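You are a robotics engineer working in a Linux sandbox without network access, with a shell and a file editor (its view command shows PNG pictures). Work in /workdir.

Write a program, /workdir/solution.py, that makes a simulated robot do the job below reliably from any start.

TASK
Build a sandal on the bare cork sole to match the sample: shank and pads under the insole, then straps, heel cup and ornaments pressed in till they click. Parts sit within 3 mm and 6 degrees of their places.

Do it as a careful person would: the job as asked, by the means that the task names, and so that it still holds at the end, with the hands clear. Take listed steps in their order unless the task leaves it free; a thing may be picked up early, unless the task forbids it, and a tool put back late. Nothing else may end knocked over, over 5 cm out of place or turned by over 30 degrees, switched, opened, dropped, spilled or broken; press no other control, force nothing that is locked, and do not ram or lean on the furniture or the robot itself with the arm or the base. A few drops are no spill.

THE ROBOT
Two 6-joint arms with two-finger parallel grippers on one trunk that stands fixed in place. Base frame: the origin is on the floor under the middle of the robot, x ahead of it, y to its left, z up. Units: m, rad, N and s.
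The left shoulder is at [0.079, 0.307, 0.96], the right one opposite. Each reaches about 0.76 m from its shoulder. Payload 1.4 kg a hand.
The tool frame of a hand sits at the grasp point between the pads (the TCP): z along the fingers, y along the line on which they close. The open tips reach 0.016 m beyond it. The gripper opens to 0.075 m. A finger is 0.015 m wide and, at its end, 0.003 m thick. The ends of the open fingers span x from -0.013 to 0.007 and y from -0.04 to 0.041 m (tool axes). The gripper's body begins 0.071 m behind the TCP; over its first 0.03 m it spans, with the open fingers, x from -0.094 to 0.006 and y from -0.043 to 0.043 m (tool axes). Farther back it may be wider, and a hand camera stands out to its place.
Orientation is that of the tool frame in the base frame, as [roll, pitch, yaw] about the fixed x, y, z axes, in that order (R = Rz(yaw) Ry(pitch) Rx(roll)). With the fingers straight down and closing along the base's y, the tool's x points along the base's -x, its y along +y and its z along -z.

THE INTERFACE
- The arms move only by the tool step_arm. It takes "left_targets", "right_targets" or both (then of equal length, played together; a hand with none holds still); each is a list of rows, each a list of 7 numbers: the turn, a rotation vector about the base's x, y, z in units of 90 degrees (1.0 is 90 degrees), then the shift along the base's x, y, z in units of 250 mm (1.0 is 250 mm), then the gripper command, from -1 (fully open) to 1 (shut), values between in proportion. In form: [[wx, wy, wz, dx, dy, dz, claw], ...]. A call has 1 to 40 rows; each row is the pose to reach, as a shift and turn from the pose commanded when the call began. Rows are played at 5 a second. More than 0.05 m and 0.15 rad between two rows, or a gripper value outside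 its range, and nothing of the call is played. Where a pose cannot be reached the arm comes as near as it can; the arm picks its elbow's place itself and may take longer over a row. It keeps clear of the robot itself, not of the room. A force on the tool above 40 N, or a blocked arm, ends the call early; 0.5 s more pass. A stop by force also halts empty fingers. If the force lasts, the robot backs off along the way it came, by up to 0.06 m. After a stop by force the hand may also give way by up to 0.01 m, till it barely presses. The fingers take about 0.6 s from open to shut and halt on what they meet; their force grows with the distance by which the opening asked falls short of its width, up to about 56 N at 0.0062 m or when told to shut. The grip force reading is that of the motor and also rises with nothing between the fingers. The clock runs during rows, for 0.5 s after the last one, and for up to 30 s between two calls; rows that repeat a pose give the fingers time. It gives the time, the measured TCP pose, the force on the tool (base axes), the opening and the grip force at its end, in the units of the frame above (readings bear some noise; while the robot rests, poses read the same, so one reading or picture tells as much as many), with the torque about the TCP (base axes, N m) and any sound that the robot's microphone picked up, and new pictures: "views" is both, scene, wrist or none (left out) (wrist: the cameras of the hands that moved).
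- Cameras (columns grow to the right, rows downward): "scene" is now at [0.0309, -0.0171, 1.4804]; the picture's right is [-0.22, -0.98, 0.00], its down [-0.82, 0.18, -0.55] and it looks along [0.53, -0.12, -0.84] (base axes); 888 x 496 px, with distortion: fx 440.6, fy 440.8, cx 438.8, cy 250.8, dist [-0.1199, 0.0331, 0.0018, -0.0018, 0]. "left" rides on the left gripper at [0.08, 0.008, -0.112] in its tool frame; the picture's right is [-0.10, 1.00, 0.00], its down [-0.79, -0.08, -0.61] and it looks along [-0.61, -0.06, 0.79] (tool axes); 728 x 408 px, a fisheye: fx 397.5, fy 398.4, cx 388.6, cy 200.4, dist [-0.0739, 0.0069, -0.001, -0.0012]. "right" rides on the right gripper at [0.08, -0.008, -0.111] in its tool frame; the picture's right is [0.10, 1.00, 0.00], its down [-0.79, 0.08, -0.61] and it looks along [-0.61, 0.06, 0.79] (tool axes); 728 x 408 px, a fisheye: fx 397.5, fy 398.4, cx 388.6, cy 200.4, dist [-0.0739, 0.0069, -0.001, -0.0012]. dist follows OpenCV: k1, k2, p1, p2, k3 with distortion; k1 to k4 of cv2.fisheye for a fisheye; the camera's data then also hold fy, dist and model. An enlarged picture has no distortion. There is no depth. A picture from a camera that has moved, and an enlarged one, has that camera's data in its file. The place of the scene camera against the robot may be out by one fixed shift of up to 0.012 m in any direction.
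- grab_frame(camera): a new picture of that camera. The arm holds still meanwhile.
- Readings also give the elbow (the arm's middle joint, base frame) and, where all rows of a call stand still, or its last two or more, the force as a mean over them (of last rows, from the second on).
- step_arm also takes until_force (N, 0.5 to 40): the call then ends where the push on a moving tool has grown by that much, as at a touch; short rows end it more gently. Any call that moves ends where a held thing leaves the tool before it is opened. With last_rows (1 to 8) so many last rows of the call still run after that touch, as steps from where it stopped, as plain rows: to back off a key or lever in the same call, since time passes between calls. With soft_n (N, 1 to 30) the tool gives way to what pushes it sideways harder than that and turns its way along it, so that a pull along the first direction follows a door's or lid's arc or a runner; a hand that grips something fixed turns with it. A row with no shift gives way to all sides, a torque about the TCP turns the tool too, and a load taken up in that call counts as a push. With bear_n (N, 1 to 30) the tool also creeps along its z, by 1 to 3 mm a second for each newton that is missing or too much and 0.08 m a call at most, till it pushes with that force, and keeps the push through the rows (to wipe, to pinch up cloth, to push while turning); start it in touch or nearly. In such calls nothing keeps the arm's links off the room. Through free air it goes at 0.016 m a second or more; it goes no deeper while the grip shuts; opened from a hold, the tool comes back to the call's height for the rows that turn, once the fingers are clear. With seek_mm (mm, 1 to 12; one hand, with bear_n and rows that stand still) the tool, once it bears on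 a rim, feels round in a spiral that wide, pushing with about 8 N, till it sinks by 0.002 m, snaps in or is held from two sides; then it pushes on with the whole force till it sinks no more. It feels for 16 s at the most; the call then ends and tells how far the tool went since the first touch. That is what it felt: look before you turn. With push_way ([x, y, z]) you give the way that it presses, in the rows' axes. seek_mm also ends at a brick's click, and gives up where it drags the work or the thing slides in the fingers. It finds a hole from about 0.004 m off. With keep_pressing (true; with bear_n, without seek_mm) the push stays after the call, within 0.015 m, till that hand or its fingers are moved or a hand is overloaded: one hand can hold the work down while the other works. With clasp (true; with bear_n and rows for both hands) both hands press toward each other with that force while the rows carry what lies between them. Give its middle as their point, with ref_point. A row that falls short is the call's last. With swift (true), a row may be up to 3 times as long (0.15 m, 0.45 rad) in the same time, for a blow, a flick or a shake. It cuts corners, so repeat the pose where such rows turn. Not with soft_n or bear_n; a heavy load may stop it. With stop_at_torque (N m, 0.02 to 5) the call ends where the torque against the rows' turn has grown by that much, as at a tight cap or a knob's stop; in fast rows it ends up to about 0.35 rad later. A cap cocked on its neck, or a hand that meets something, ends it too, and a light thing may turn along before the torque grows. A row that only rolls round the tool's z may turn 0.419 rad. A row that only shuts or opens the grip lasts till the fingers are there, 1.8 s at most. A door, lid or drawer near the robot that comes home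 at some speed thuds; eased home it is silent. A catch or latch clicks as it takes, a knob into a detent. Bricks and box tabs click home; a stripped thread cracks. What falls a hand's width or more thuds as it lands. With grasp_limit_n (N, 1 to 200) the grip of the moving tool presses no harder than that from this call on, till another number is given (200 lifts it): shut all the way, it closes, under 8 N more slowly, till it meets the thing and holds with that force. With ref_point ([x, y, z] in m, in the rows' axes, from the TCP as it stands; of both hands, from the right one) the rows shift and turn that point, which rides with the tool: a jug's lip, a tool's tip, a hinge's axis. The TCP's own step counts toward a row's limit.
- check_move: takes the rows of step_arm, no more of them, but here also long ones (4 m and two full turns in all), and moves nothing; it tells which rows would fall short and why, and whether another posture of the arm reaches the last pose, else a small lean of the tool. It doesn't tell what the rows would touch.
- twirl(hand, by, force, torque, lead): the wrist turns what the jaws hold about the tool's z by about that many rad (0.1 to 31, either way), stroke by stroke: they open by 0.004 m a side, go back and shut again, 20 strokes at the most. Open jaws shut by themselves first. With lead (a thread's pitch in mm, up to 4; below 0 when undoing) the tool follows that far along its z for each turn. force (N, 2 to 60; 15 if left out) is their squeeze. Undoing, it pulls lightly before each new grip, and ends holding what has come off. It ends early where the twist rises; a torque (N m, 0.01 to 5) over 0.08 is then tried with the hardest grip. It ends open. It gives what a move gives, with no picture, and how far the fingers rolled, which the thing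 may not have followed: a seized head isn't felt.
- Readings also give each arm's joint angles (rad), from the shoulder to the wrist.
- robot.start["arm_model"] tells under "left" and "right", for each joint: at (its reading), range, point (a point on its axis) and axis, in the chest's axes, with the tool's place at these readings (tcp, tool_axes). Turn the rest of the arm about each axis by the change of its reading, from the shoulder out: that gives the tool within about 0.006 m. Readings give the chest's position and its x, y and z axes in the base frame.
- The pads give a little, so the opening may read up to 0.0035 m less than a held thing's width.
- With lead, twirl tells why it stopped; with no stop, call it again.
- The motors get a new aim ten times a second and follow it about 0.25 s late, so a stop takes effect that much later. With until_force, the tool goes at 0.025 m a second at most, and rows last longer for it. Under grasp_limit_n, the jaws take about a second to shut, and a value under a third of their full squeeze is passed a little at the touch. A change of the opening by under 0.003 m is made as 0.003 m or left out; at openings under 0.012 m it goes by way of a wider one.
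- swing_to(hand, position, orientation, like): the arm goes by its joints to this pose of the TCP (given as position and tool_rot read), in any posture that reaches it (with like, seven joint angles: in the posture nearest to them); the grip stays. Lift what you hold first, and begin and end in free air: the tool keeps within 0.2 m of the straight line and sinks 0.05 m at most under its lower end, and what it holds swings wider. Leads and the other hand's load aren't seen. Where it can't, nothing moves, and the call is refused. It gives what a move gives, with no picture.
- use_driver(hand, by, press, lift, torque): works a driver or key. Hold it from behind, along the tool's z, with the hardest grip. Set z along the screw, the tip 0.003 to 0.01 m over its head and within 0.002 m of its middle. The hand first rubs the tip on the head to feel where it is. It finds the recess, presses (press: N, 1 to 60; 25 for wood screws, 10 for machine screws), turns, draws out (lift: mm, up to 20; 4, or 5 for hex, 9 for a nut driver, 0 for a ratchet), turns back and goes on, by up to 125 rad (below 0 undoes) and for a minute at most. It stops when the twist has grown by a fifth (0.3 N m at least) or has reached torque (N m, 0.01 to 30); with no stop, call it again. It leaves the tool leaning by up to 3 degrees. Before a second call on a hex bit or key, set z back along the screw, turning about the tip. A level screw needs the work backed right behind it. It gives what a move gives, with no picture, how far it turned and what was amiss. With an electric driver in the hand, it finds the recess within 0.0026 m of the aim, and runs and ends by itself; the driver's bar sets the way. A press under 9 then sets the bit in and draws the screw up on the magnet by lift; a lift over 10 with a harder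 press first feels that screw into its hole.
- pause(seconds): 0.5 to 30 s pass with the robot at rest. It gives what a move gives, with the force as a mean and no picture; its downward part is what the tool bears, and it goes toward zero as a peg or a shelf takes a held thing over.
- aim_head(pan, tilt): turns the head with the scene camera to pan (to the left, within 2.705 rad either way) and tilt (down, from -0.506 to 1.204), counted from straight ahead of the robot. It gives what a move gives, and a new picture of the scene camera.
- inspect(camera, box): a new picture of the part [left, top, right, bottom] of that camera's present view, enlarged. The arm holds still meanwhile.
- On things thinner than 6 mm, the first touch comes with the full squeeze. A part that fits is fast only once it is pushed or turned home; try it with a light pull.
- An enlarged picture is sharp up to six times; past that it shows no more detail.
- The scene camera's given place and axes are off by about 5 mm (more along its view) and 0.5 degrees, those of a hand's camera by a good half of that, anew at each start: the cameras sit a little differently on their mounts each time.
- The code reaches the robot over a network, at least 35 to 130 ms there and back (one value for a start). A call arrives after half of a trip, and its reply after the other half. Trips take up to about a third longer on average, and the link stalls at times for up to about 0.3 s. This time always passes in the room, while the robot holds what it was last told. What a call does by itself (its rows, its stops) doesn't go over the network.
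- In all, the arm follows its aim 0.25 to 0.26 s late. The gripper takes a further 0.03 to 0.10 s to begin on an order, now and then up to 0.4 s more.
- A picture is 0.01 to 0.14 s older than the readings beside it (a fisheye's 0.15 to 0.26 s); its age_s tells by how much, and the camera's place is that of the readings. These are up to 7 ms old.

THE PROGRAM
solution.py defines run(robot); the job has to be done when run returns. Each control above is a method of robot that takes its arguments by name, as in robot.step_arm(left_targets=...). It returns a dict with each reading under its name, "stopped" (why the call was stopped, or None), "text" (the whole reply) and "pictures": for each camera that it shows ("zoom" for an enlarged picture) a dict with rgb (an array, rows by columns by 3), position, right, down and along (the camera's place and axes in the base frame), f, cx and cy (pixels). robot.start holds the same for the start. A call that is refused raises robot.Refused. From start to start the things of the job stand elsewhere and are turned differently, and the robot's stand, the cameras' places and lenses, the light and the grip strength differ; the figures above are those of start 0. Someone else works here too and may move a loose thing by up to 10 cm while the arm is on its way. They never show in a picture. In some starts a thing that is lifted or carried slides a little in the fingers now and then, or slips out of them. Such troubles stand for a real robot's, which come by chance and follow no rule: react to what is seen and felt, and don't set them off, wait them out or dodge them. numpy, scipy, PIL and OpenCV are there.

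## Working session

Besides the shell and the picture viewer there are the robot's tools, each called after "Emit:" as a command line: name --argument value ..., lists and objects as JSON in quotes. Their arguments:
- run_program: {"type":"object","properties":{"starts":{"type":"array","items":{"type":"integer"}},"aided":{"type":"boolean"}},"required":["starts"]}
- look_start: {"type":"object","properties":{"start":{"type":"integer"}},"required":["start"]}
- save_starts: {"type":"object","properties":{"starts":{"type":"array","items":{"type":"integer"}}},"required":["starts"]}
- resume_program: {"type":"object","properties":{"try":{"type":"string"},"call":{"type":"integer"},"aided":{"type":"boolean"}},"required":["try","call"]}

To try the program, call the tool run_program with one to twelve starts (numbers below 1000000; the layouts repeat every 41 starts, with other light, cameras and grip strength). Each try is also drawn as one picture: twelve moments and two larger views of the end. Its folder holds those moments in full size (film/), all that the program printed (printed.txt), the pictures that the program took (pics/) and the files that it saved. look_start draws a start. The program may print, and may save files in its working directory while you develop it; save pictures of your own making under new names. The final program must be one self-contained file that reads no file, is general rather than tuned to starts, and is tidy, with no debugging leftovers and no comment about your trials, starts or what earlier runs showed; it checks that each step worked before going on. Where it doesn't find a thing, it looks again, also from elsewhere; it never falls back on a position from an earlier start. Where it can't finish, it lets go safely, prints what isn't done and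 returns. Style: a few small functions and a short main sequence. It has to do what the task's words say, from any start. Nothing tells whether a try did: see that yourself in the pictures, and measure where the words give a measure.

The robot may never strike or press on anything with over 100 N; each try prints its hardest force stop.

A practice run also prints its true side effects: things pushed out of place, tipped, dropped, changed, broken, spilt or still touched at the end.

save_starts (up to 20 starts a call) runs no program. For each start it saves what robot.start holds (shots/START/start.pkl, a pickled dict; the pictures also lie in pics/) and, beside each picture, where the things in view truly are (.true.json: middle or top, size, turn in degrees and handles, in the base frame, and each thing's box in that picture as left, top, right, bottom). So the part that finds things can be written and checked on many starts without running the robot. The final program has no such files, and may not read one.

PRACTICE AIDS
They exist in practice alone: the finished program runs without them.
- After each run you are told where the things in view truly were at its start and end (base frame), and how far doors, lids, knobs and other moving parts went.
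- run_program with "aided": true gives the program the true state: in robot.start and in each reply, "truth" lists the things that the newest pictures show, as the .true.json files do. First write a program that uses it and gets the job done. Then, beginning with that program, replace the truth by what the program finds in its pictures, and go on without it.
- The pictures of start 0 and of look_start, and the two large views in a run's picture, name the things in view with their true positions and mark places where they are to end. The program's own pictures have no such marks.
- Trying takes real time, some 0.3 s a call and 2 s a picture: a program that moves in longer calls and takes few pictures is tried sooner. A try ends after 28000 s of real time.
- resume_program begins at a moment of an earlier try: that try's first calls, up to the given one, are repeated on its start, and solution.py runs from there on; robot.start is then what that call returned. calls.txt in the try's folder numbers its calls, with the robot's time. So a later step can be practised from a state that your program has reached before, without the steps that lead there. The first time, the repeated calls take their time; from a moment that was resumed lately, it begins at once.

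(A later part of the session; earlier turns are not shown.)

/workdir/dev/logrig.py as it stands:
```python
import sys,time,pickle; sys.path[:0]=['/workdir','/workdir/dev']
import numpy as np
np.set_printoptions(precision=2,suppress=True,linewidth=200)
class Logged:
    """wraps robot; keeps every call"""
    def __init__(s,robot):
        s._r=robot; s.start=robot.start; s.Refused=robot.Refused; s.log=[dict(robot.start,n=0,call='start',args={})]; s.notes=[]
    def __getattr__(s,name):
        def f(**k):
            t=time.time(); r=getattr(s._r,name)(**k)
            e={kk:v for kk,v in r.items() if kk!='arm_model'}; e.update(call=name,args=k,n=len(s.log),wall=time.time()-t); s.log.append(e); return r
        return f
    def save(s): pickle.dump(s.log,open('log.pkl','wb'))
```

```bash
cd /workdir && cat src/50_*.py src/60_*.py
```

```text
# ---------------------------------------------------------------- the arms

UPPER_ARM, FOREARM, FOREARM_BEND, WRIST = 0.264, np.hypot(0.245, 0.06), np.arctan2(0.06, 0.245), 0.074
WRIST_TO_TCP = np.array([0.044, 0, 0.1663])
JOINT_LIMITS = np.array([[-1.7, -1.536, 0.035, -1.536, -1.536, -2.059], [1.7, 2.059, 3.054, 1.536, 1.536, 2.059]])
LAGS = np.outer([-1, 1], [5, 15, 10, 8, 8, 6]) * 1e-3
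STIFFNESS = np.array([80, 80, 80, 10, 10, 10.0])
TUCKED = np.array([0, -0.55, 2.0, 1.5, 0, 0])
OPEN = 75


class Trouble(Exception):
    """A step did not go as planned."""


class Arm:
    """Joints: base yaw, shoulder, elbow, wrist pitch, wrist yaw and roll."""

    def __init__(self, side):
        self.side, self.outward = side, 1 if side == "left" else -1
        self.base = np.array([0.06, 0.3 * self.outward, 0.96])

    def chain(self, joints):
        """The tool's pose, and a point on each joint's axis, and those axes."""
        yaw, shoulder, elbow, pitch, swing, roll = np.moveaxis(joints, -1, 0)
        heading, slope = turn(2, yaw), shoulder + elbow - np.pi / 2
        rises = np.stack([0 * yaw, np.pi / 2 - shoulder, FOREARM_BEND - slope, -slope - pitch], -1)[..., None]
        links = (np.cos(rises) * heading[..., None, :, 0] + np.sin(rises) * UP) * [[0.02], [UPPER_ARM], [FOREARM], [WRIST]]
        points = self.base + np.concatenate([0 * links[..., :1, :], links, 0 * links[..., :1, :]], -2).cumsum(-2)
        pitched = heading @ turn(1, slope + pitch)
        R = pitched @ turn(2, swing) @ turn(0, roll) @ turn(1, np.pi / 2)
        axes = np.stack([heading[..., 2], *[heading[..., 1]] * 3, pitched[..., 2], R[..., 2]], -2)
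        return pose(R, points[..., 5, :] + R @ WRIST_TO_TCP), points, axes

    def forward(self, joints):
        return self.chain(joints)[0]

    def jacobian(self, joints, point):
        _, points, axes = self.chain(joints)
        return np.c_[np.cross(axes, point - points), axes].T

    def inverse(self, T):
        """Joints for a pose of the tool, and by how much they keep within their limits."""
        R = T[..., :3, :3]
        x, y, z = np.moveaxis(T[..., :3, 3] - R @ WRIST_TO_TCP - self.base, -1, 0)
        yaw = np.arctan2(y, x)
        M = turn(2, -yaw) @ R @ turn(1, -np.pi / 2)
        down = np.arctan2(-M[..., 2, 0], M[..., 0, 0])
        r, z = np.hypot(x, y) - 0.02 - WRIST * np.cos(down), z + WRIST * np.sin(down)
        d = np.hypot(r, z)
        shoulder = np.arctan2(r, z) - np.arccos(np.clip((UPPER_ARM ** 2 + d ** 2 - FOREARM ** 2) / (2 * UPPER_ARM * d), -1, 1))
        slope = FOREARM_BEND - np.arctan2(z - UPPER_ARM * np.cos(shoulder), r - UPPER_ARM * np.sin(shoulder))
        joints = np.stack([yaw, shoulder, slope - shoulder + np.pi / 2, down - slope,
                           np.arcsin(np.clip(M[..., 1, 0], -1, 1)), np.arctan2(-M[..., 1, 2], M[..., 1, 1])], -1)
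        room = np.minimum(joints - JOINT_LIMITS[0], JOINT_LIMITS[1] - joints).min(-1)
        return joints, np.minimum(room, 8 * (UPPER_ARM + FOREARM - d))


class Rig:
    """The robot's controls, with the latest readings kept."""

    def __init__(self, robot):
        self.robot, self.readings = robot, dict(robot.start)

    def __call__(self, control, **arguments):
        reply = getattr(self.robot, control)(**arguments)
        self.readings.update(reply)
        self.sounds = " ".join(line for line in reply["text"].splitlines() if "click" in line or "sound" in line or "thud" in line)
        return reply


class Hand(Arm):
    """Moves one arm. Its joints truly stand at their readings plus offsets, which its camera finds."""

    def __init__(self, rig, side):
        super().__init__(side)
        self.rig, self.offsets, self.opening = rig, np.zeros(6), OPEN
        self.aim, self.lags, self.held, self.hold = self.joints, LAGS, None, None
        self.lens = rig.readings["pictures"][side]
        self.mount = inv(self.read_pose) @ Picture(self.lens).T

    def reading(self, name):
        return self.rig.readings[f"{self.side}_{name}"]

    @property
    def width(self):
        return self.reading("width") / MM

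    @property
    def read_pose(self):
        return pose(Rotation.from_euler("xyz", self.reading("tool_rot")).as_matrix(), self.reading("position"))

    @property
    def joints(self):
        yaw, shoulder, _, elbow, pitch, swing, roll = self.reading("joint angles")
        rough = np.array([-yaw * self.outward, shoulder, elbow, pitch, (swing - np.pi / 2) * self.outward, -roll * self.outward])
        T, weights = self.forward(rough), np.repeat([7, 0.7], 3)
        A = self.jacobian(rough, T[:3, 3]) * weights[:, None]
        return rough + self.offsets + np.linalg.solve(A.T @ A + np.eye(6), A.T @ (weights * gap(self.read_pose, T)))

    @property
    def tool(self):
        return self.forward(self.joints)

    def synchronise(self):
        """Makes the commanded pose a known one."""
        T = self.read_pose
        self.rig("swing_to", hand=self.side, position=T[:3, 3].tolist(), orientation=list(self.reading("tool_rot")))
        self.aim = self.inverse(T)[0]

    def play(self, path, **options):
        """Commands these joint positions, one a row; tells whether the call ran to its end."""
        for first in range(0, len(path), 20):
            aims = np.clip(np.array(path[first:first + 20]) - self.offsets, *JOINT_LIMITS)
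            start, claw = self.forward(self.aim), 1 - 2 * self.opening / OPEN
            steps = [gap(T, start) for T in self.forward(aims)]
            rows = [np.r_[d[3:] / (np.pi / 2), d[:3] / 0.25, claw].tolist() for d in steps]
            if self.rig("step_arm", **{f"{self.side}_targets": rows}, **options)["stopped"]:
                self.aim = self.joints - self.offsets
                return False
            self.aim = aims[-1]
        return True

    def rows_to(self, corners, pace):
        """Joint positions along straight lines from the present aim through these, at most pace metres apart."""
        path = [self.aim + self.offsets]
        for corner in corners:
            line = np.linspace(path[-1], corner, 21)
            steps = np.array([gap(a, b) for a, b in itertools.pairwise(self.forward(line))])
            size = np.maximum(np.linalg.norm(steps[:, :3], axis=1), np.linalg.norm(steps[:, 3:], axis=1) * 0.32).max()
            path += list(np.linspace(path[-1], corner, int(20 * size / pace) + 2)[1:])
        return path[1:]

    def go(self, *corners, pace=0.04, free=True):
        """Moves through these joint positions, aiming past the last by as much as the joints trailed in free air."""
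        sense = np.clip((corners[-1] - (corners[-2] if len(corners) > 1 else self.joints)) / 0.001, -1, 1)
        shares = (1 + np.outer([-1, 1], sense)) / 2
        path = self.rows_to([*corners[:-1], corners[-1] + (shares * self.lags).sum(0)], pace)
        if not self.play(path + path[-1:] * 3):
            raise Trouble("the arm was stopped")
        short = (corners[-1] - self.joints) * np.abs(sense) * free
        self.lags = np.clip(self.lags + (0.3 + 0.4 * shares) * short, LAGS - 0.014, LAGS + 0.014)

    def reach(self, *tools, free=True):
        """Moves the tool through these poses nearby."""
        self.go(*self.inverse(np.array(tools))[0], pace=0.01 if free else 0.004, free=free)

    def grip(self, opening, **options):
        self.opening = opening
        return self.play([self.aim + self.offsets] * 2, **options)

    def push(self, tool, point, force, rows=2):
        """Aims so far past a pose of the tool that it bears with this force on a point."""
        joints = self.inverse(tool)[0]
        aim = joints + self.lags.mean(0) + np.array(force) @ self.jacobian(joints, point)[:3] / STIFFNESS
        self.play(list(np.linspace(self.aim + self.offsets, aim, rows + 1)[1:]) + [aim] * 2)

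    def look(self, points):
        """An enlarged picture that takes in these points, as far as they lie in the clear part of the view."""
        eye = self.tool @ self.mount
        pixels = np.clip(raw_pixels(self.lens, apply(inv(eye), points)), (120, 15), (660, 300))
        low, high = pixels.min(0) - 14, pixels.max(0) + 14
        side = np.clip((high - low).max(), 130, 400)
        corner = np.clip((low + high - side) / 2, 0, np.array(self.lens["rgb"].shape[1::-1]) - side)
        shot = self.rig("inspect", camera=self.side, box=np.r_[corner, corner + side].astype(int).tolist())["pictures"]["zoom"]
        return Picture(shot, eye)


# ---------------------------------------------------------------- planning

LEANS = range(-50, 51, 10)


@functools.lru_cache(maxsize=80)
def hand_balls(opening):
    """Balls (x, y, z, radius) that stand for the gripper, in the tool frame."""
    depths = np.r_[16:-24:-4, -24:-63:-9.5]
    front, back, inner, outer = (np.interp(-depths, -np.array(FINGER_RINGS)[:, 0], v) for v in np.array(FINGER_RINGS).T[1:])
    edges = [(front, outer), (back, np.minimum(outer, inner + 3)), ((front + back) / 2, outer / 2 + 1)]
    balls = [np.c_[x, side * (opening / 2 + y), depths, (16 - depths) / 20] for x, y in edges for side in (-1, 1)]
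    balls.append(np.c_[tips(opening) / MM, np.zeros(4)])
    balls.append([(x, y, -75, 12) for x in (-88, -44, 0) for y in np.linspace(-1, 1, 5) * max(35, opening / 2 + 15)])
    balls.append([(85, 0, -115, 23), (45, 0, -115, 24), (-44, 0, -115, 38), (-44, 0, -155, 38)])
    return np.concatenate(balls) * MM


class Room:
    """Distances to the things on the table, to the wall, to the furniture beside the table and to the robot's plate."""
    CELL, LAYERS = 0.002, 80

    def __init__(self, table, things):
        self.table, self.corner = table, np.r_[table[0] - 0.04, TABLE_Z]
        heights = np.zeros(((TABLE_SIZE + 0.08) / self.CELL).astype(int))
        for solid, T in things:
            points = (apply(T, solid.skin[0]) - self.corner) / self.CELL
            cells = np.clip(np.rint(points[:, :2]).astype(int), 0, np.array(heights.shape) - 1)
            np.maximum.at(heights, tuple(cells.T), points[:, 2] - 1)
        layers = [np.full(heights.shape, 0.06, np.float32)]
        for k in range(self.LAYERS):
            across = (cv2.distanceTransform((heights <= k).astype(np.uint8), cv2.DIST_L2, 3) - 0.5) * self.CELL
            layers.append(np.minimum(across, layers[-1] + 0.8 * self.CELL))
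        self.field = np.stack(layers[1:], -1)

    def distance(self, points):
        x, y, z = np.moveaxis(points, -1, 0)
        cells = np.clip(np.rint((points - self.corner) / self.CELL).astype(int), 0, np.array(self.field.shape) - 1)
        things = self.field[tuple(np.moveaxis(cells, -1, 0))] + np.maximum(z - TABLE_Z - self.LAYERS * self.CELL, 0)
        inside = np.minimum(y - self.table[0, 1], self.table[1, 1] - y)
        beside = np.minimum(np.max([inside + 0.06, z - 0.975, 0.13 - x], 0), np.max([inside + 0.12, z - 1.25, 0.23 - x], 0))
        plate = np.hypot(np.maximum(x - 0.16, 0), np.maximum(np.abs(z - 0.84) - 0.045, 0)) - 0.002
        return np.min([things, beside, self.table[1, 0] - x, plate], 0)

    def clearance(self, arm, joints, balls):
        """Least distance of an arm from everything, and its least height over the table."""
        T, points, axes = arm.chain(joints)
        links = np.stack([points[:, 2], points[:, 2:4].mean(1), points[:, 3], points[:, 4] + 0.04 * axes[:, 4],
                          points[:, 4] - 0.04 * axes[:, 4]], 1)
        centres = np.concatenate([apply(T, balls[:, :3]), links], 1).astype(np.float32)
        radii = np.r_[balls[:, 3], 0.055, 0.05, 0.05, 0.04, 0.04]
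        return (self.distance(centres) - radii).min(1), (centres[..., 2] - radii).min(1) - TABLE_Z


class Grasp:
    """A way to hold a part: the tool's pose in the part's frame, and the width between the fingers (mm)."""

    def __init__(self, name, flip, centre, axis, lean, ahead=-UP, spare=5, floor=None, wall=False, cost=0.0, final=True):
        self.cost, self.final, self.width = cost, final, np.inf
        for _ in range(4 if wall else 1):
            y = unit(np.array(axis, float))
            z = Rotation.from_rotvec(y * np.radians(lean)).apply(unit(ahead - y * (y @ ahead)))
            R = np.c_[np.cross(y, z) * flip, y * flip, z]
            self.T = pose(R, (np.array(centre) - 13 * z) * MM)
            if floor is not None:
                self.T[2, 3] += floor * MM - apply(self.T, tips(0))[:, 2].min()
            held = self.between(name, 20 if wall else 80)
            if len(held) < 12:
                return
            if wall:
                normal = R @ np.linalg.svd(held - held.mean(0), full_matrices=False)[2][2]
                axis = normal * np.sign(normal @ y)
        low, high = held[:, 1].min(), held[:, 1].max()
        self.T = self.T @ shift(0, (low + high) / 2 * MM, 0)
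        if held[:, 2].min() > -50 and (high - low < 6.5 or not wall):
            self.width, self.opening = high - low, round(min(OPEN, high - low + 2 * spare))

    def between(self, name, reach):
        """Points of the part (mm, tool frame) that lie in the fingers' way."""
        x, y, z = points = apply(inv(self.T), SOLIDS[name].skin[0]).T / MM
        rings = np.array(FINGER_RINGS)
        back, outer = (np.interp(-z, -rings[:, 0], rings[:, k]) for k in (2, 4))
        return points.T[(z < 17) & (x < 7.5) & (x > np.minimum(back, -7.5)) & (np.abs(y) < reach / 2 + outer)]


def strap_grasps(name):
    """From above by the edges; by the wall while it lies on an edge; and by a leg, aslant, to stand it up."""
    (line, normals), edge = arch_of(name), SLOTS[name][3] / 2 + 3
    yield from (dict(centre=(0, 0, line[:, 1].max() - 5), axis=(0, 1, 0), lean=lean, spare=4) for lean in LEANS)
    legs = [(0, z, slant) for z in (9, 12, 17, 24, 32) for slant in (47, 51, 55) if z < 0.5 * line[:, 1].max()]
    walls = [(i, line[i, 1], slant) for i in np.linspace(1, len(line) // 2, 5).astype(int) for slant in (-30, -15, 0, 15, 30)]
    for (i, z, slant), side in itertools.product(legs + walls, (1, -1)):
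        yield dict(centre=(line[i, 0], side * (edge - (edge / 2.2 if slant > 30 else 9)), z), lean=side * slant, wall=True,
                   axis=(normals[i, 0], 0, normals[i, 1]), ahead=np.array([0, -side, 0]), spare=4, final=False)


def cup_grasps():
    """Across both sides, or by the rim."""
    for lean in (*LEANS, -45, -60, -75, -90, -105, -120):
        yield dict(centre=(0, 35, 24), axis=(1, 0, 0), lean=lean, final=lean > -55)
    wall = curve(mirrored(CUP_WALL), 29)
    for i, lean in itertools.product((2, 5, 8, 11, 14, 17, 20, 23, 26), range(-75, 76, 15)):
        yield dict(centre=wall[i] - 8 * UP, axis=(*normals_of(wall)[i], 0), lean=lean, spare=4, wall=True, cost=2,
                   final=7 < i < 21)


def plain_grasps(name):
    """Square to the part's sides; or askew, where there is no other way to reach it."""
    centre, floor, axes = {
        "shank": ((0, 0, 0), 1.5, (0,)), "heel pad": ((0, 0, 0), 3, (0,)), "forefoot pad": ((0, 0, 0), 3, (90, 0, 35, -35)),
        "insole": ((-2, -18, 0), 0, (1.7,)), "buckle": ((0, 0, 0), 3, (90, 0, 65, -65))}.get(name, ((0, 0, 0), 5.7, (0,)))
    for (rank, yaw), lean in itertools.product(enumerate(axes), range(0, 51, 5) if name in ROUND else LEANS):
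        yield dict(centre=centre, axis=turn(2, np.radians(yaw))[:, 0], lean=lean, floor=floor, cost=1.5 * rank, final=rank < 2)
    if name == "shank":
        for y, slope, lean in itertools.product((-27, 27), (-30, -20, -10, 10, 20, 30), (-25, 0, 25)):
            yield dict(centre=(0, y, 0), axis=turn(1, np.radians(slope))[:, 0], lean=lean, cost=abs(slope) / 10, final=False)
    elif name == "insole":
        for slope, lean in itertools.product((-12, -6, 6, 12), (-20, 0, 20)):
            yield dict(centre=(-2, -18, -abs(slope) / 2), axis=(1, 0.03, np.radians(slope)), lean=lean, cost=3, final=False)
    elif name in CARRIERS and name in ROUND:
        yield from (dict(centre=(0, 0, 8), axis=(1, 0, 0), lean=lean, cost=0.5, final=False) for lean in range(-180, 180, 15))


@functools.cache
def grasps_of(name):
    ways = strap_grasps(name) if name in ARCHES else cup_grasps() if name == "heel cup" else plain_grasps(name)
    grasps = [Grasp(name, flip, **way) for way in ways for flip in (1, -1)]
    return [grasp for grasp in grasps if grasp.width < OPEN - 4]


def posture_costs(arm, room, tools, opening):
    """Cost of bringing the tool to each of these poses; infinite where that cannot be done."""
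    costs, can = np.full(len(tools), np.inf), np.flatnonzero(tools[:, 2, 2] < -0.5)
    joints, play = arm.inverse(tools[can])
    can, joints, play = (v[play > 0.06] for v in (can, joints, play))
    play = np.min([play, arm.inverse(tools[can] @ shift(0, 0, -0.04))[1], arm.inverse(shift(0, 0, 0.02) @ tools[can])[1]], 0)
    can, joints, play = (v[play > 0.04] for v in (can, joints, play))
    if len(can):
        free, height = room.clearance(arm, joints, hand_balls(opening))
        cost = 4 * (1 + tools[can, 2, 2]) + 0.08 / play + 0.006 / np.maximum(free, 1e-4) + 0.001 / np.maximum(height, 1e-4)
        costs[can] = np.where((free > 0.001) & (height > 0.0005), cost, np.inf)
    return costs


def drop_of(grip, opening):
    """How far the shank has to fall to the table from fingers that reach under it."""
    return max(0, 0.002 - apply(grip, tips(opening))[:, 2].min())


def grasp_costs(arms, room, name, poses, dropped=False):
    """Costs by arm, grasp and pose of the part."""
    lifts = [shift(0, 0, drop_of(g.T, g.opening) if dropped and name == "shank" else 0) for g in grasps_of(name)]
    return np.array([[g.cost + posture_costs(arm, room, lift @ poses @ g.T, g.opening) for g, lift in zip(grasps_of(name), lifts)]
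                     for arm in arms])


def free_places(name, room):
    """Resting poses on free spots of the table, for a part to be put down and taken anew."""
    (x0, y0), (x1, y1) = room.table
    spots = np.array([(x, y, TABLE_Z) for x in np.arange(max(x0 + 0.06, 0.26), min(x1 - 0.07, 0.58), 0.01)
                      for y in np.arange(max(y0 + 0.12, -0.5), min(y1 - 0.12, 0.5), 0.01)])
    free = room.distance(spots) - SOLIDS[name].radius
    merit, chosen = np.where(free > 0.008, np.minimum(free, 0.04), 0), []
    while merit.max() > 0 and len(chosen) < 36:
        chosen.append(spots[merit.argmax()])
        merit[np.linalg.norm(spots - chosen[-1], axis=1) < 0.055] = 0
    tilts = (6, 90) if name in ARCHES else (0, 90) if name == "heel cup" else (0,)
    return np.array([lying(name, tilt, x, y, yaw) for x, y, _ in chosen for tilt in tilts for yaw in yaws_of(name, tilt, 20)])


class Plan:
    """What the rest of a part's way to its seat costs, by arm and grasp, directly or by way of stops on the table."""

    def __init__(self, arms, name, seat_pose, room):
        self.arms, self.name, self.room, self.twins = arms, name, room, twins_of(name)
        self.seats = shift(0, 0, 0.005 if name in ARCHES or name in CARRIERS or name == "heel cup" else 0.012) @ seat_pose @ self.twins
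        self.ahead = 2 * grasp_costs(arms, room, name, self.seats).min(2)
        self.ahead[:, [not grasp.final for grasp in grasps_of(name)]] = np.inf

    def stops(self):
        """Poses in which the part can be put down, and the cost from each onward."""
        places, twins = free_places(self.name, self.room), self.twins[::max(1, len(self.twins) // 12)]
        poses = (places[:, None] @ twins).reshape(-1, 4, 4)
        costs = grasp_costs(self.arms, self.room, self.name, poses, dropped=True)
        for _ in range(3):
            onward = 6 + np.repeat((costs + self.ahead[..., None]).min((0, 1)).reshape(-1, len(twins)).min(1), len(twins))
            self.ahead = np.minimum(self.ahead, (costs + onward).min(2))
        return poses, onward

    def choose(self, T, room, habit):
        """The best arm and grasp for the part at T, and the tool's pose for that. Habit favours the present posture."""
        grasps = grasps_of(self.name)
        tools = T @ self.twins @ np.array([grasp.T for grasp in grasps])[:, None]
        away = np.array([np.minimum(np.abs(arm.inverse(tools)[0] - arm.joints).max(-1), 0.6) for arm in self.arms])
        costs = grasp_costs(self.arms, room, self.name, T @ self.twins)
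        if (costs + self.ahead[..., None]).min() > 10.5:
            self.stops
        costs += self.ahead[..., None] + habit * away
        if np.isinf(costs.min()):
            raise Trouble(f"no hand can get at the {self.name}")
        a, g, k = np.unravel_index(costs.argmin(), costs.shape)
        return self.arms[a], grasps[g], tools[g, k]

    def goal(self, arm, grip, opening, final):
        """Where to take the part, given the tool's pose in its frame, and whether that is the seat."""
        direct = 2 * posture_costs(arm, self.room, self.seats @ grip, opening) + (0 if final else np.inf)
        if direct.min() > 9:
            poses, onward = self.stops
            poses = shift(0, 0, drop_of(grip, opening)) @ poses if self.name == "shank" else poses
            away = np.abs(arm.inverse(poses @ grip)[0] - arm.joints).max(-1)
            costs = posture_costs(arm, self.room, poses @ grip, opening) + onward + 0.3 * away
            if costs.min() < direct.min():
                return poses[costs.argmin()], False
        if np.isinf(direct.min()):
            raise Trouble(f"there is no place for the {self.name}")
        return self.seats[direct.argmin()], True


def route(hand, goal, room, load=None):
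    """Corners of a short, clear way to these joint positions. A load (points in the tool frame) stays over the table."""
    def lifts(joints):
        raised = [hand.inverse(shift(0, 0, h) @ hand.forward(joints)) for h in (0.03, 0.06, 0.1, 0.15)]
        return [joints] + [u for u, play in raised if play > 0.04]

    def drawn_in(joints, part):
        return joints + part * (TUCKED - joints) * [0, 1, 1, 1, 1, 0]

    start, best = hand.joints, (np.inf, None)
    balls = hand_balls(round(max(hand.width, hand.opening)))
    balls = balls if load is None else np.r_[balls, np.c_[load, np.zeros(len(load))]]
    for a, b, part in itertools.product(lifts(start), lifts(goal), (0, 0.25, 0.55, 1)):
        corners = np.array([start, a, drawn_in(a, part), drawn_in(b, part), b, goal])
        run = np.r_[0, np.cumsum(np.abs(np.diff(corners, axis=0)) @ [0.4, 0.4, 0.3, 0.2, 0.2, 0.08])]
        if run[-1] < best[0]:
            at = np.linspace(0, run[-1], int(run[-1] / 0.015) + 2)
            path = np.stack([np.interp(at, run, joint) for joint in corners.T], 1)
            free = np.min(room.clearance(hand, path, balls), 0)
            cost = run[-1] + (np.maximum(0.025 - free, 0) ** 2).sum() * 1500 + 10 * (free < min(0.002, free[0], free[-1]) - 0.001).sum()
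            if load is not None:
                cost += 2 * np.maximum(room.table[0] + 0.04 - hand.forward(path)[:, :2, 3], 0).sum()
            best = min(best, (cost, [c for c, step in zip(corners[1:], np.diff(run)) if step > 1e-6] or [goal]), key=lambda b: b[0])
    if best[0] > 20:
        raise Trouble("there is no clear way")
    return best[1]


def viewpoints(hand, room, point, near, far, height):
    """Joint positions, at least so high over the table, at which the hand's camera sees this point above the fingers."""
    middle, spread = np.array([0, 0.4, 1.5, 0.7, 0, 0]), np.array([1.4, 0.8, 1.0, 0.75, 0.6, 1.8])
    joints = middle + spread * np.random.default_rng(0).uniform(-1, 1, (120000, 6))
    local = apply(inv(hand.forward(joints) @ hand.mount), np.array([point]))[:, 0]
    distance = np.linalg.norm(local, axis=1)
    joints = joints[(unit(local) @ unit(np.array([0, -0.17, 1])) > 0.993) & (distance > near) & (distance < far)]
    free, above = room.clearance(hand, joints, hand_balls(OPEN))
    tools = hand.forward(joints)
    return joints[(free > 0.04) & (above > height) & (tools[:, 2, 2] < -0.6) & ((tools @ hand.mount)[:, 2, 2] < -0.6)]
```

```bash
cd /workdir && cat src/70_*.py src/80_*.py src/85_*.py; cat solution.py; cat dev/harness.py
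```

```text
# ---------------------------------------------------------------- the bench

class Bench:
    """The hands, and what is known of where things are."""

    def __init__(self, robot):
        self.rig = Rig(robot)
        self.hands = [Hand(self.rig, side) for side in ("left", "right")]
        self.table, self.poses, self.built = None, {}, ()
        self.correction = np.eye(4)

    def solid(self, name):
        return sandal(self.built) if name == "sole" else SOLIDS[name]

    def things(self, *without):
        return [(self.solid(name), T) for name, T in self.poses.items() if name not in without]

    def room(self, *without):
        sunk = {name: shift(0, 0, -0.002 if name in ("block", "rest", "stand") else 0) @ T for name, T in self.poses.items()}
        return Room(self.table, [(self.solid(name), T) for name, T in sunk.items() if name not in without])

    def in_view(self, hand, *without):
        """What the hand's camera may see besides these things."""
        near = [(solid, T) for solid, T in self.things(*without) if np.linalg.norm(T[:3, 3] - hand.tool[:3, 3]) < 0.35]
        held = [(SOLIDS[hand.held], hand.tool @ hand.hold)] if hand.held and hand.held not in without else []
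        return near + held + [(fingers(round(hand.width, 1)), hand.tool)]

    def park(self, hand):
        goal = TUCKED + [1.1 * hand.outward, 0, 0, 0, 0, 0]
        if np.abs(hand.joints - goal).max() > 0.1:
            hand.go(*(route(hand, goal, self.room()) if self.poses else [np.r_[hand.joints[0], goal[1:]], goal]))

    def travel(self, hand, goal):
        """Takes a hand to these joint positions, with the other out of the way."""
        self.park(self.hands[hand is self.hands[0]])
        load = apply(hand.hold, few(SOLIDS[hand.held].skin[0])) if hand.held else None
        hand.go(*route(hand, goal, self.room(), load))


def overview(bench):
    """The table as seen from straight above, put together from enlarged pictures of the head's camera."""
    for hand in bench.hands:
        bench.park(hand)
    lens = bench.rig("aim_head", pan=0.0, tilt=1.0)["pictures"]["scene"]
    shots = []
    for xs, ys in itertools.product(((0.12, 0.34), (0.33, 0.57), (0.56, 0.9)), ((-0.72, -0.23), (-0.24, 0.24), (0.23, 0.72))):
        corners = np.array(list(itertools.product(xs, ys, [TABLE_Z])))
        pixels = np.clip(raw_pixels(lens, apply(inv(Picture(lens).T), corners)), 0, lens["rgb"].shape[1::-1])
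        box = np.r_[pixels.min(0), pixels.max(0)].astype(int).tolist()
        shots.append(bench.rig("inspect", camera="scene", box=box)["pictures"]["zoom"])
    return top_view(shots)


def loose(bench):
    return [name for name in SEATS if name not in bench.built]


def note(bench, found):
    """Takes down the poses of things that were found, and of the supports that some of them lie on."""
    for name, T in found.items():
        bench.poses[name] = T = settled(name, T)
        if name in SUPPORTS and T[2, 3] > TABLE_Z + 0.006 and name != "buckle":
            bench.poses.setdefault(SUPPORTS[name][0], shift(0, 0, -SUPPORTS[name][1]) @ T)


def survey(bench):
    """Finds what the head's camera shows."""
    view = overview(bench)
    if bench.table is None:
        bench.table = find_table(view)
    back = inv(bench.correction)
    solids = {name: bench.solid(name) for name in ("sole", "sample", "stand", "sign", *loose(bench))}
    found = Finder(view, bench.table + back[:2, 3]).search(solids, {name: back @ T for name, T in bench.poses.items()})
    for name in loose(bench):
        bench.poses.pop(name, None)
    note(bench, {name: bench.correction @ T for name, T in found.items()})


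def fit_mount(hand, views):
    """Corrects the place of the hand's camera by where it shows the fingers: views are pictures with their openings."""
    T, info = np.eye(4), belief(np.eye(4), hand.mount, [0.002] * 3 + [0.005] * 3)
    for reach in (30, 20, 12, 8, 5, 3, 3):
        H, g = info.copy(), info @ gap(np.eye(4), T)
        for picture, width in views:
            picture = picture.placed(hand.mount)
            outline = Outline(picture, fingers(round(width, 1)), T)
            J, (offset, power) = slopes(picture, outline, T), outline.measure(picture, reach)
            w = np.clip(power / 0.6, 0, 1) ** 2 * ~outline.plain * (outline.points[:, 2] > -0.025) * min(1, outline.spacing / 12)
            w /= (1 + (offset / (0.5 * reach)) ** 2) ** 2 / (0.25 * reach) ** -2
            H, g = H + J.T @ (w[:, None] * J), g + J.T @ (w * offset)
        T = nudged(T, np.linalg.solve(H, g))
    hand.mount = inv(T) @ hand.mount


def fit_offsets(bench, sightings, guess):
    """Joint offsets and the sole's pose that agree with all sightings: hand, joint readings, sole in the camera's frame."""
    def sole(x):
        return shift(*x[12:14], 0) @ guess @ pose(turn(2, x[14]))

    def errors(x):
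        offsets = dict(zip(bench.hands, x[:12].reshape(2, 6)))
        gaps = [gap(hand.forward(joints + offsets[hand]) @ hand.mount @ seen, sole(x)) for hand, joints, seen in sightings]
        return np.r_[np.ravel(gaps / np.array([0.001, 0.001, 0.001, 0.005, 0.005, 0.003])), x / np.repeat([0.03, 0.008, 0.02], [12, 2, 1])]

    x = least_squares(errors, np.zeros(15), loss="soft_l1", f_scale=2).x
    bench.hands[0].offsets, bench.hands[1].offsets = x[:12].reshape(2, 6)
    bench.poses["sole"] = sole(x)
    return errors(x)


def calibrate(bench):
    """Each hand looks at the sole and its own fingers from several sides, to learn where it truly is."""
    guess, sightings = bench.poses["sole"], []
    top = guess @ shift(0, 0, TOP * MM)
    for hand in bench.hands:
        spots = viewpoints(hand, bench.room(), top[:3, 3], 0.2, 0.34, 0.09)
        apart, views = hand.forward(spots)[:, 2, 3].copy(), []
        for opening in (75, 20, 60, 35, 50, 75):
            hand.opening, goal = opening, spots[apart.argmax()]
            apart = np.minimum(apart if views else np.inf, np.linalg.norm((spots - goal) * [1.5, 1, 1, 1, 1, 0.5], axis=1))
            bench.travel(hand, goal)
            points = np.r_[apply(bench.poses["sole"], SOLIDS["sole"].points), apply(hand.tool, fingers(opening).points)]
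            picture, T = hand.look(points), bench.poses["sole"]
            others = bench.in_view(hand, "sole")
            start = swung(picture, bench.solid("sole"), T, 0.05, others[-1:])
            fit = Fit([(picture, others[-1:])], bench.solid("sole"), T, belief(T, picture.T, [0.02] * 3 + [0.06] * 3),
                      (30, 24, 16, 12, 8, 5, 3, 3), start, 900)
            views.append((picture, hand.width))
            trace("calibration", hand, picture, bench.solid("sole"), fit, T, others[-1:])
            if fit.quality > 0.5:
                sightings.append((hand, hand.joints - hand.offsets, inv(picture.T) @ fit.T))
                fit_offsets(bench, sightings, guess)
        fit_mount(hand, views)
        if sum(seen[0] is hand for seen in sightings) < 3:
            raise Trouble("a hand's camera does not make out the sole")
    trace("residuals", fit_offsets(bench, sightings, guess)[:-15].reshape(-1, 6).std(0))
    moved_by = shift(bench.poses["sole"][:3, 3] - guess[:3, 3])
    bench.poses.update({name: moved_by @ T for name, T in bench.poses.items() if name != "sole"})
    bench.table, bench.correction = bench.table + moved_by[:2, 3], moved_by @ bench.correction


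def trace(*what):
    pass


def reaches(picture, T, first):
    """Ever shorter distances (pixels) over which to look for edges near a pose, from so many millimetres down."""
    return np.maximum(np.geomspace(first, 0.5, 5) * MM * picture.scale(T[:3, 3]), 3)


def refit(bench, hand, picture, name, reach):
    """Fits a resting thing, which is thought to be within reach (metres) of its known place, to a hand's picture."""
    solid, T, others = bench.solid(name), bench.poses[name], bench.in_view(hand, name)
    middle = middle_of(name, T)
    start = swung(picture, solid, T, reach, others[-1:])
    step = middle_of(name, start) - picture.T[:3, 3]
    start = shift(picture.T[:3, 3] + step * (middle[2] - picture.T[2, 3]) / step[2] - middle) @ T
    roll = 0.1 if name == "heel cup" else 0.012
    prior = belief(start, shift(middle_of(name, start)), [0.01, 0.01, 0.0015, roll, roll, 0.1])
    fit = Fit([(picture, others)], solid, start, prior, reaches(picture, start, 3.5))
    trace(name, hand, picture, solid, fit, T, others)
    return fit


def watch(bench, hand, name, reach, wide=False):
    """Looks at a loose part and notes where it is; a wide look notes its neighbours too. Tells whether it was there."""
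    points = apply(bench.poses[name], SOLIDS[name].points)
    margin = (0.09 if wide else reach) * np.array([[1, 0, 0], [-1, 0, 0], [0, 1, 0], [0, -1, 0]])
    picture = hand.look((few(points)[:, None] + margin).reshape(-1, 3))
    fit = refit(bench, hand, picture, name, reach)
    if fit.quality < 0.55:
        return False
    bench.poses[name] = fit.T
    for other, T in bench.poses.items():
        pixel = picture.pixels(middle_of(other, T))
        if wide and other not in (name, "block", "rest") and ((pixel > 0) & (pixel < picture.size)).all():
            fit = refit(bench, hand, picture, other, reach)
            if fit.quality > 0.65 and fit.seen > 100:
                bench.poses[other] = settled(other, fit.T)
    return True


# ---------------------------------------------------------------- taking and putting down

SQUEEZE = {"insole": 8, "heel pad": 10, "forefoot pad": 10, "heel cup": 20}


def backed(tool, by):
    return tool @ shift(0, 0, -by)


def raised(T, by):
    return shift(0, 0, by) @ T


def approach(bench, name, plan):
    """Brings a hand close to the part and sees exactly where that lies. Gives the hand, the grasp and the tool's pose."""
    last = None
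    for habit in (1, 4, 20, 40, 80, 80):
        hand, grasp, tool = plan.choose(bench.poses[name], bench.room(name), habit)
        off = gap(backed(tool, 0.035), hand.tool)
        if hand is last and np.linalg.norm(off[:3]) < 0.006 and np.linalg.norm(off[3:]) < 0.06:
            return hand, grasp, tool
        standoffs = [0.035] if hand is last else [by for by in (0.09, 0.07, 0.05, 0.035) if hand.inverse(backed(tool, by))[1] > 0.03]
        hand.opening = grasp.opening if hand is last else max(grasp.opening, 60)
        bench.travel(hand, hand.inverse(backed(tool, standoffs[0]))[0])
        if not watch(bench, hand, name, 0.008 if hand is last else 0.025, wide=hand is not last):
            raise Trouble(f"the {name} is not where it was")
        last = hand
    raise Trouble(f"the hand does not get to the {name}")


def held_points(hand):
    return apply(hand.tool @ hand.hold, few(SOLIDS[hand.held].points))


def check_hold(bench, hand, picture=None, spread=(0.001, 0.0003, 0.001, 0.01, 0.03, 0.01)):
    """Measures how the part sits between the fingers."""
    name, tool, picture = hand.held, hand.tool, picture or hand.look(held_points(hand))
    T, others = tool @ hand.hold, bench.in_view(hand, hand.held)
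    fit = Fit([(picture, others)], SOLIDS[name], T, belief(T, tool @ shift(0, 0, 0.012), spread), reaches(picture, tool, 3))
    trace("hold " + name, hand, picture, SOLIDS[name], fit, T, others)
    if fit.quality < 0.5:
        raise Trouble(f"the {name} is not held as it should be")
    hand.hold = inv(tool) @ fit.T


def pick(bench, name, plan):
    hand, grasp, tool = approach(bench, name, plan)
    hand.opening = grasp.opening
    hand.reach(backed(tool, 0.02), tool)
    for _ in range(3):
        off = gap(tool, hand.tool)
        trace("at grasp", off * 1000)
        if abs(off[2]) < 1.1 * MM and np.linalg.norm(off[:3]) < 2.5 * MM:
            break
        hand.reach(tool)
    hand.grip(0, grasp_limit_n=SQUEEZE.get(name, 30))
    hand.hold = shift((inv(hand.tool) @ tool)[:3, 3] * [1, 0, 1]) @ inv(grasp.T)
    hand.held = name
    trace("gripped", name, hand.width, grasp.width, hand.reading("finger_force"))
    del bench.poses[name]
    hand.reach(raised(tool, 0.025))
    check_hold(bench, hand, spread=(0.001, 0.0005, 0.001, 0.04, 0.04, 0.04))
    return hand, grasp


def let_go(hand, opening):
    """Opens the fingers and draws them back; gives the pose at which the part was left."""
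    T, tool = hand.tool @ hand.hold, hand.tool
    hand.grip(max(opening, 12))
    hand.held = None
    hand.reach(backed(tool, 0.012), backed(tool, 0.035))
    return T


def put_down(bench, hand, grasp, goal):
    name = hand.held
    bench.travel(hand, hand.inverse(raised(goal, 0.02) @ inv(hand.hold))[0])
    check_hold(bench, hand)
    hand.reach(raised(goal, 0.005) @ inv(hand.hold), raised(goal, -0.003) @ inv(hand.hold), free=False)
    trace("put down", gap(hand.tool @ hand.hold, goal) * 1000)
    bench.poses[name] = settled(name, let_go(hand, grasp.opening))


# ---------------------------------------------------------------- fitting the parts

INLAYS = (*POCKETS, "insole")
DEPTHS = {name: POCKETS[name][3] if name in POCKETS else TOP - FLOOR if name in INLAYS else PIN if name in CARRIERS else TAB
          for name in SEATS}
SHOULDER, WRIST_JOINTS = np.array([0, 1, 0, 0, 0, 0]), np.array([0, 0, 0, 1, 1, 1])


def look_at_seat(bench, hand, name):
    T = bench.poses["sole"] @ SEATS[name]
    around = np.array(list(itertools.product((-0.05, 0.05), (-0.05, 0.05), (0.005,))))
    return hand.look(np.r_[apply(T, np.r_[around, few(SOLIDS[name].points)]), hand.tool[None, :3, 3]])


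def sight_seat(bench, hand, picture, name):
    """Measures the sole in a picture, and gives the pose in which the part belongs."""
    T, solid, others = bench.poses["sole"], bench.solid("sole"), bench.in_view(hand, "sole")
    prior = belief(T, T @ SEATS[name], [0.004, 0.004, 0.002, 0.01, 0.01, 0.02])
    fit = Fit([(picture, others)], solid, T, prior, reaches(picture, T @ SEATS[name], 4), swung(picture, solid, T, 0.01, others[-2:]), 1500)
    trace("sole", hand, picture, solid, fit, T, others)
    if fit.quality < 0.45:
        raise Trouble("the sole is not where it was")
    bench.poses["sole"] = fit.T
    if name not in CARRIERS:
        return fit.T @ SEATS[name]
    T, solid = fit.T @ SEATS[CARRIERS[name]], SOLIDS[CARRIERS[name]]
    others.append((sandal(tuple(part for part in bench.built if part != CARRIERS[name])), fit.T))
    fit = Fit([(picture, others)], solid, T, [0.0004] * 3 + [0.015, 0.005, 0.01], reaches(picture, T, 2))
    trace("carrier", hand, picture, solid, fit, T, others)
    return fit.T @ inv(SEATS[CARRIERS[name]]) @ SEATS[name]


def span_of(name):
    return 0 if name in ROUND else 0.007 if name == "buckle" else 0.8 * SOLIDS[name].high[:2].max()


def miss_of(name, off):
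    """The farthest sideways shift of a part's mating points, for this gap between two poses."""
    return np.hypot(*off[:2]) + span_of(name) * abs(off[5])


def line_up(bench, hand, twin):
    """Aims the held part with the wrist, so that the shoulder alone will lower it into its place. Gives that pose and step."""
    name = hand.held
    for tries in range(10):
        picture = look_at_seat(bench, hand, name)
        check_hold(bench, hand, picture)
        mouth = raised(sight_seat(bench, hand, picture, name) @ twin, DEPTHS[name] * MM)
        joints, T = hand.joints, hand.tool @ hand.hold
        J, off = hand.jacobian(joints, T[:3, 3]), gap(mouth, T)
        weights = np.array([1, 1, 1, 0.01, 0.01, span_of(name) + 0.005])
        step = np.linalg.lstsq(J * (SHOULDER + WRIST_JOINTS) * weights[:, None], off * weights, rcond=None)[0]
        tilt, miss = np.hypot(*(off - J @ step)[3:5]), miss_of(name, off - J[:, 1] * off[2] / J[2, 1])
        trace("aim", off * [1e3, 1e3, 1e3, 57, 57, 57], f"miss {miss * 1e3:.1f} tilt {tilt * 57:.1f}")
        if not 1.5 * MM < -off[2] < 8 * MM or tilt * (span_of(name) + 0.03) > (1.2 + 0.1 * tries) * MM:
            hand.go(hand.inverse(mouth @ inv(hand.hold))[0] + SHOULDER * 4.5 * MM / J[2, 1], pace=0.01)
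        elif miss > (0.6 + 0.1 * tries) * MM:
            hand.go(joints + step * WRIST_JOINTS)
        else:
            return mouth, (off[2] - 3.5 * MM) / J[2, 1]
    raise Trouble(f"the {name} cannot be lined up")


def set_in(bench, hand, twin):
    """Lowers the held part into the mouth of its place, and tries again for as long as it lands beside that."""
    name = hand.held
    bench.travel(hand, hand.inverse(raised(bench.poses["sole"] @ SEATS[name] @ twin, DEPTHS[name] * MM + 0.012) @ inv(hand.hold))[0])
    for tries in range(12):
        mouth, step = line_up(bench, hand, twin)
        hover = hand.joints
        hand.go(hover + SHOULDER * step, pace=0.002, free=False)
        if name not in INLAYS:
            trace("landed", gap(hand.tool @ hand.hold, mouth) * [1e3, 1e3, 1e3, 57, 57, 57])
            hand.push(raised(mouth, -0.002) @ inv(hand.hold), mouth[:3, 3], -5 * UP)
        mouth = raised(sight_seat(bench, hand, look_at_seat(bench, hand, name), name) @ twin, DEPTHS[name] * MM)
        off = gap(mouth, hand.tool @ hand.hold)
        trace("down", -off * [1e3, 1e3, 1e3, 57, 57, 57])
        if off[2] > 1.6 * MM or name in INLAYS and miss_of(name, off) < (0.9 + 0.1 * tries) * MM:
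            return mouth
        hand.push(hand.tool, mouth[:3, 3], 0 * UP, 1)
        hand.go(hover, pace=0.004)
    raise Trouble(f"the {name} does not go in")


def press_held(hand, mouth):
    """Presses the held part home, harder and harder until it clicks."""
    for force in (12, 20, 28):
        hand.push(raised(mouth, -DEPTHS[hand.held] * MM) @ inv(hand.hold), mouth[:3, 3], -force * UP, 3)
        trace("pressed", force, gap(hand.tool @ hand.hold, mouth) * [1e3, 1e3, 1e3, 57, 57, 57], hand.reading("ft_force"), hand.rig.sounds)
        if "click" in hand.rig.sounds:
            break
    hand.push(hand.tool, mouth[:3, 3], 0 * UP, 3)


def sight_part(bench, hand, name, guess, twin):
    """Measures a part that was left in its place: gives its pose and its seat."""
    guess, picture = inv(bench.poses["sole"]) @ guess, look_at_seat(bench, hand, name)
    seat_pose = sight_seat(bench, hand, picture, name) @ twin
    guess, others = bench.poses["sole"] @ guess, bench.in_view(hand)
    spread = [0.002, 0.002, 0.003] + list(0.003 / SOLIDS[name].high[[1, 0]]) + [0.03]
    fits = [Fit([(picture, others)], SOLIDS[name], T, belief(T, T, spread), reaches(picture, T, 2.5)) for T in (seat_pose, guess)]
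    fit = max(fits, key=lambda f: f.quality)
    trace("part " + name, hand, picture, SOLIDS[name], fit, seat_pose, others)
    if fit.quality < 0.5:
        raise Trouble(f"the {name} is not at its place")
    return fit.T, seat_pose


def fingertip_at(bench, hand, point):
    """The best pose of the closed hand for pressing down on this point."""
    turns = [turn(2, yaw) @ turn(1, np.pi + lean) for yaw in np.radians(range(0, 360, 15)) for lean in np.radians(range(-45, 46, 9))]
    tools = np.array([pose(R, point - R @ [7.7 * MM * -np.sign(R[2, 0].round(3)), 0, 17.2 * MM]) for R in turns] + [hand.tool])
    costs = posture_costs(hand, bench.room(), raised(tools[:-1], 0.012), 0) + np.abs(hand.inverse(tools[:-1])[0] - hand.joints).max(1)
    if np.isinf(costs.min()):
        raise Trouble("there is no room for a fingertip")
    return tools[costs.argmin()]


def stroke(bench, hand, name, T, seat_pose):
    """Presses on an inlay with the closed fingertips and draws it toward its place."""
    top, way = apply(T, np.array([[0, 0, SOLIDS[name].high[2]]]))[0], (seat_pose - T)[:3, 3] * [1, 1, 0]
    back, tool = hand.joints, fingertip_at(bench, hand, top)
    hand.grip(0)
    hand.reach(raised(tool, 0.02), raised(tool, 0.006))
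    hand.reach(raised(tool, -0.003), free=False)
    start = hand.tool
    for drag in (0.8, 1.3, 1.7, 2.1):
        hand.push(shift(way - 0.002 * UP) @ start, top, drag * unit(way) - 2.5 * UP, 1)
        trace("stroke", drag, (hand.tool - start)[:3, 3] * 1e3)
        if (hand.tool - start)[:3, 3] @ unit(way) > np.linalg.norm(way) + 1.5 * MM:
            break
    hand.push(hand.tool, top, -6 * UP)
    hand.push(hand.tool, top, 0 * UP, 1)
    hand.go(hand.inverse(raised(hand.tool, 0.012))[0], back, pace=0.02)


def fit_in(bench, hand, grasp, twin):
    """Puts the held part into its place, and sees that it sits there."""
    name, mouth = hand.held, set_in(bench, hand, twin)
    if name not in INLAYS:
        press_held(hand, mouth)
    T = let_go(hand, grasp.opening)
    for _ in range(6):
        T, seat_pose = sight_part(bench, hand, name, T, twin)
        off = gap(T, seat_pose)
        if off[2] < 1 * MM and miss_of(name, off) < 2 * MM:
            return
        if name not in INLAYS:
            break
        stroke(bench, hand, name, T, seat_pose)
    raise Trouble(f"the {name} does not sit right")


def install(bench, name):
    """Takes a part to its place, by way of the table if it has to be turned or handed over."""
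    plan = Plan(bench.hands, name, bench.poses["sole"] @ SEATS[name], bench.room(name))
    for _ in range(5):
        hand, grasp = pick(bench, name, plan)
        goal, seated = plan.goal(hand, inv(hand.hold), grasp.opening, grasp.final)
        if seated:
            fit_in(bench, hand, grasp, inv(plan.seats[0]) @ goal)
            bench.built += (name,)
            trace("built", name)
            return
        put_down(bench, hand, grasp, goal)
    raise Trouble(f"the {name} cannot be brought to its place")
import sys; sys.path[:0]=['/workdir','/workdir/dev']
from harness import *
def run(robot):
    h=H(robot)
    try:
        b=h.restore('/workdir/runs/016_start1/state48.pkl')
        for x in b.hands: x.held=x.hold=None; x.lags=LAGS
        for name in loose(b): install(b,name)
    finally: h.R.save()
import sys,time,pickle,os; sys.path[:0]=['/workdir','/workdir/dev']
import sol
from sol import *
from logrig import Logged
np.set_printoptions(precision=1,suppress=True,linewidth=200)
U=np.array([1e3]*3+[57.3]*3)
class H:
    def __init__(s,robot):
        s.R=Logged(robot); s.fits=[]; s.t0=time.time(); sol.trace=s.trace; s.bench=None
    def say(s,*a): print(f'[{len(s.R.log)-1}]',*a,flush=True)
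    def trace(s,what,*a):
        if a and isinstance(a[0],Hand) and len(a)>3 and isinstance(a[3],Fit):
            hand,p,solid,fit,T=a[:5]; others=a[5] if len(a)>5 else ()
            o=Outline(p,solid,fit.T,others,700); im=(255*(p.rgb/255.)**.7).astype(np.uint8)
            if len(o.points):
                off,pw=o.measure(p,3)
                for x,u,b in zip(o.pixels,off,pw): cv2.circle(im,tuple((x*16).astype(int)),16,(0,255,0) if abs(u)<1.5 and b>.3 else (255,0,255),-1,cv2.LINE_AA,4)
            n=len(s.R.log)-1; cv2.imwrite(f'f{n:04d}_{what.replace(" ","_")}.jpg',im[...,::-1])
            s.say(what,hand.side[0],f'q {fit.quality:.2f} n {fit.seen}',gap(fit.T,T)*U)
        elif what=='built': s.say('BUILT',*a,s.true_seat(a[0])); s.check(a[0])
        else: s.say(what,*a)
    def true_seat(s,name):
        from tf import TRUE
        tr=s.truth()
        if 'cork sole' not in tr: return ''
        k=[x for kk,x in tr.items() if kk.startswith(TRUE.get(name,name))]
        if not k: return ''
        S=lying('sole',0,*tr['cork sole']['centre'][:2],np.radians(tr['cork sole']['yaw']))
        return 'TRUE off',(np.array(k[0]['centre'])-middle_of(name,S@SEATS[name]))*1e3,'yaw',k[0]['yaw']-tr['cork sole']['yaw'],'tilt',k[0]['tilt']
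    def check(s,tag=''):
        b=s.bench; st=dict(table=b.table,poses=b.poses,built=b.built,correction=b.correction,hands=[{k:v for k,v in h.__dict__.items() if k!='rig'} for h in b.hands])
        n=len(s.R.log)-1; pickle.dump(st,open(f'state{n}.pkl','wb')); s.say('CHECKPOINT',tag,'t',b.rig.readings['time_s'],'wall',round(time.time()-s.t0))
    def restore(s,path):
        st=pickle.load(open(path,'rb')); b=s.bench=Bench.__new__(Bench); b.rig=Rig(s.R); b.hands=[]
        for d in st.pop('hands'):
            h=Hand.__new__(Hand); h.__dict__.update(d); h.rig=b.rig; b.hands.append(h)
        b.__dict__.update(st); return b
    def truth(s):
        d={}
        for e in s.R.log:
            for t in e.get('truth') or []: d[t['name']]=t
        return d
    def compare(s):
        from tf import TRUE
        np.set_printoptions(precision=1)
        tr=s.truth(); out=[]
        for n,T in s.bench.poses.items():
            k=[x for kk,x in tr.items() if kk.startswith(TRUE.get(n,n))]
            if k: out.append(f"{n[:6]} {(middle_of(n,T)-k[0]['centre'])*1e3}")
        s.say(' '.join(out))
```

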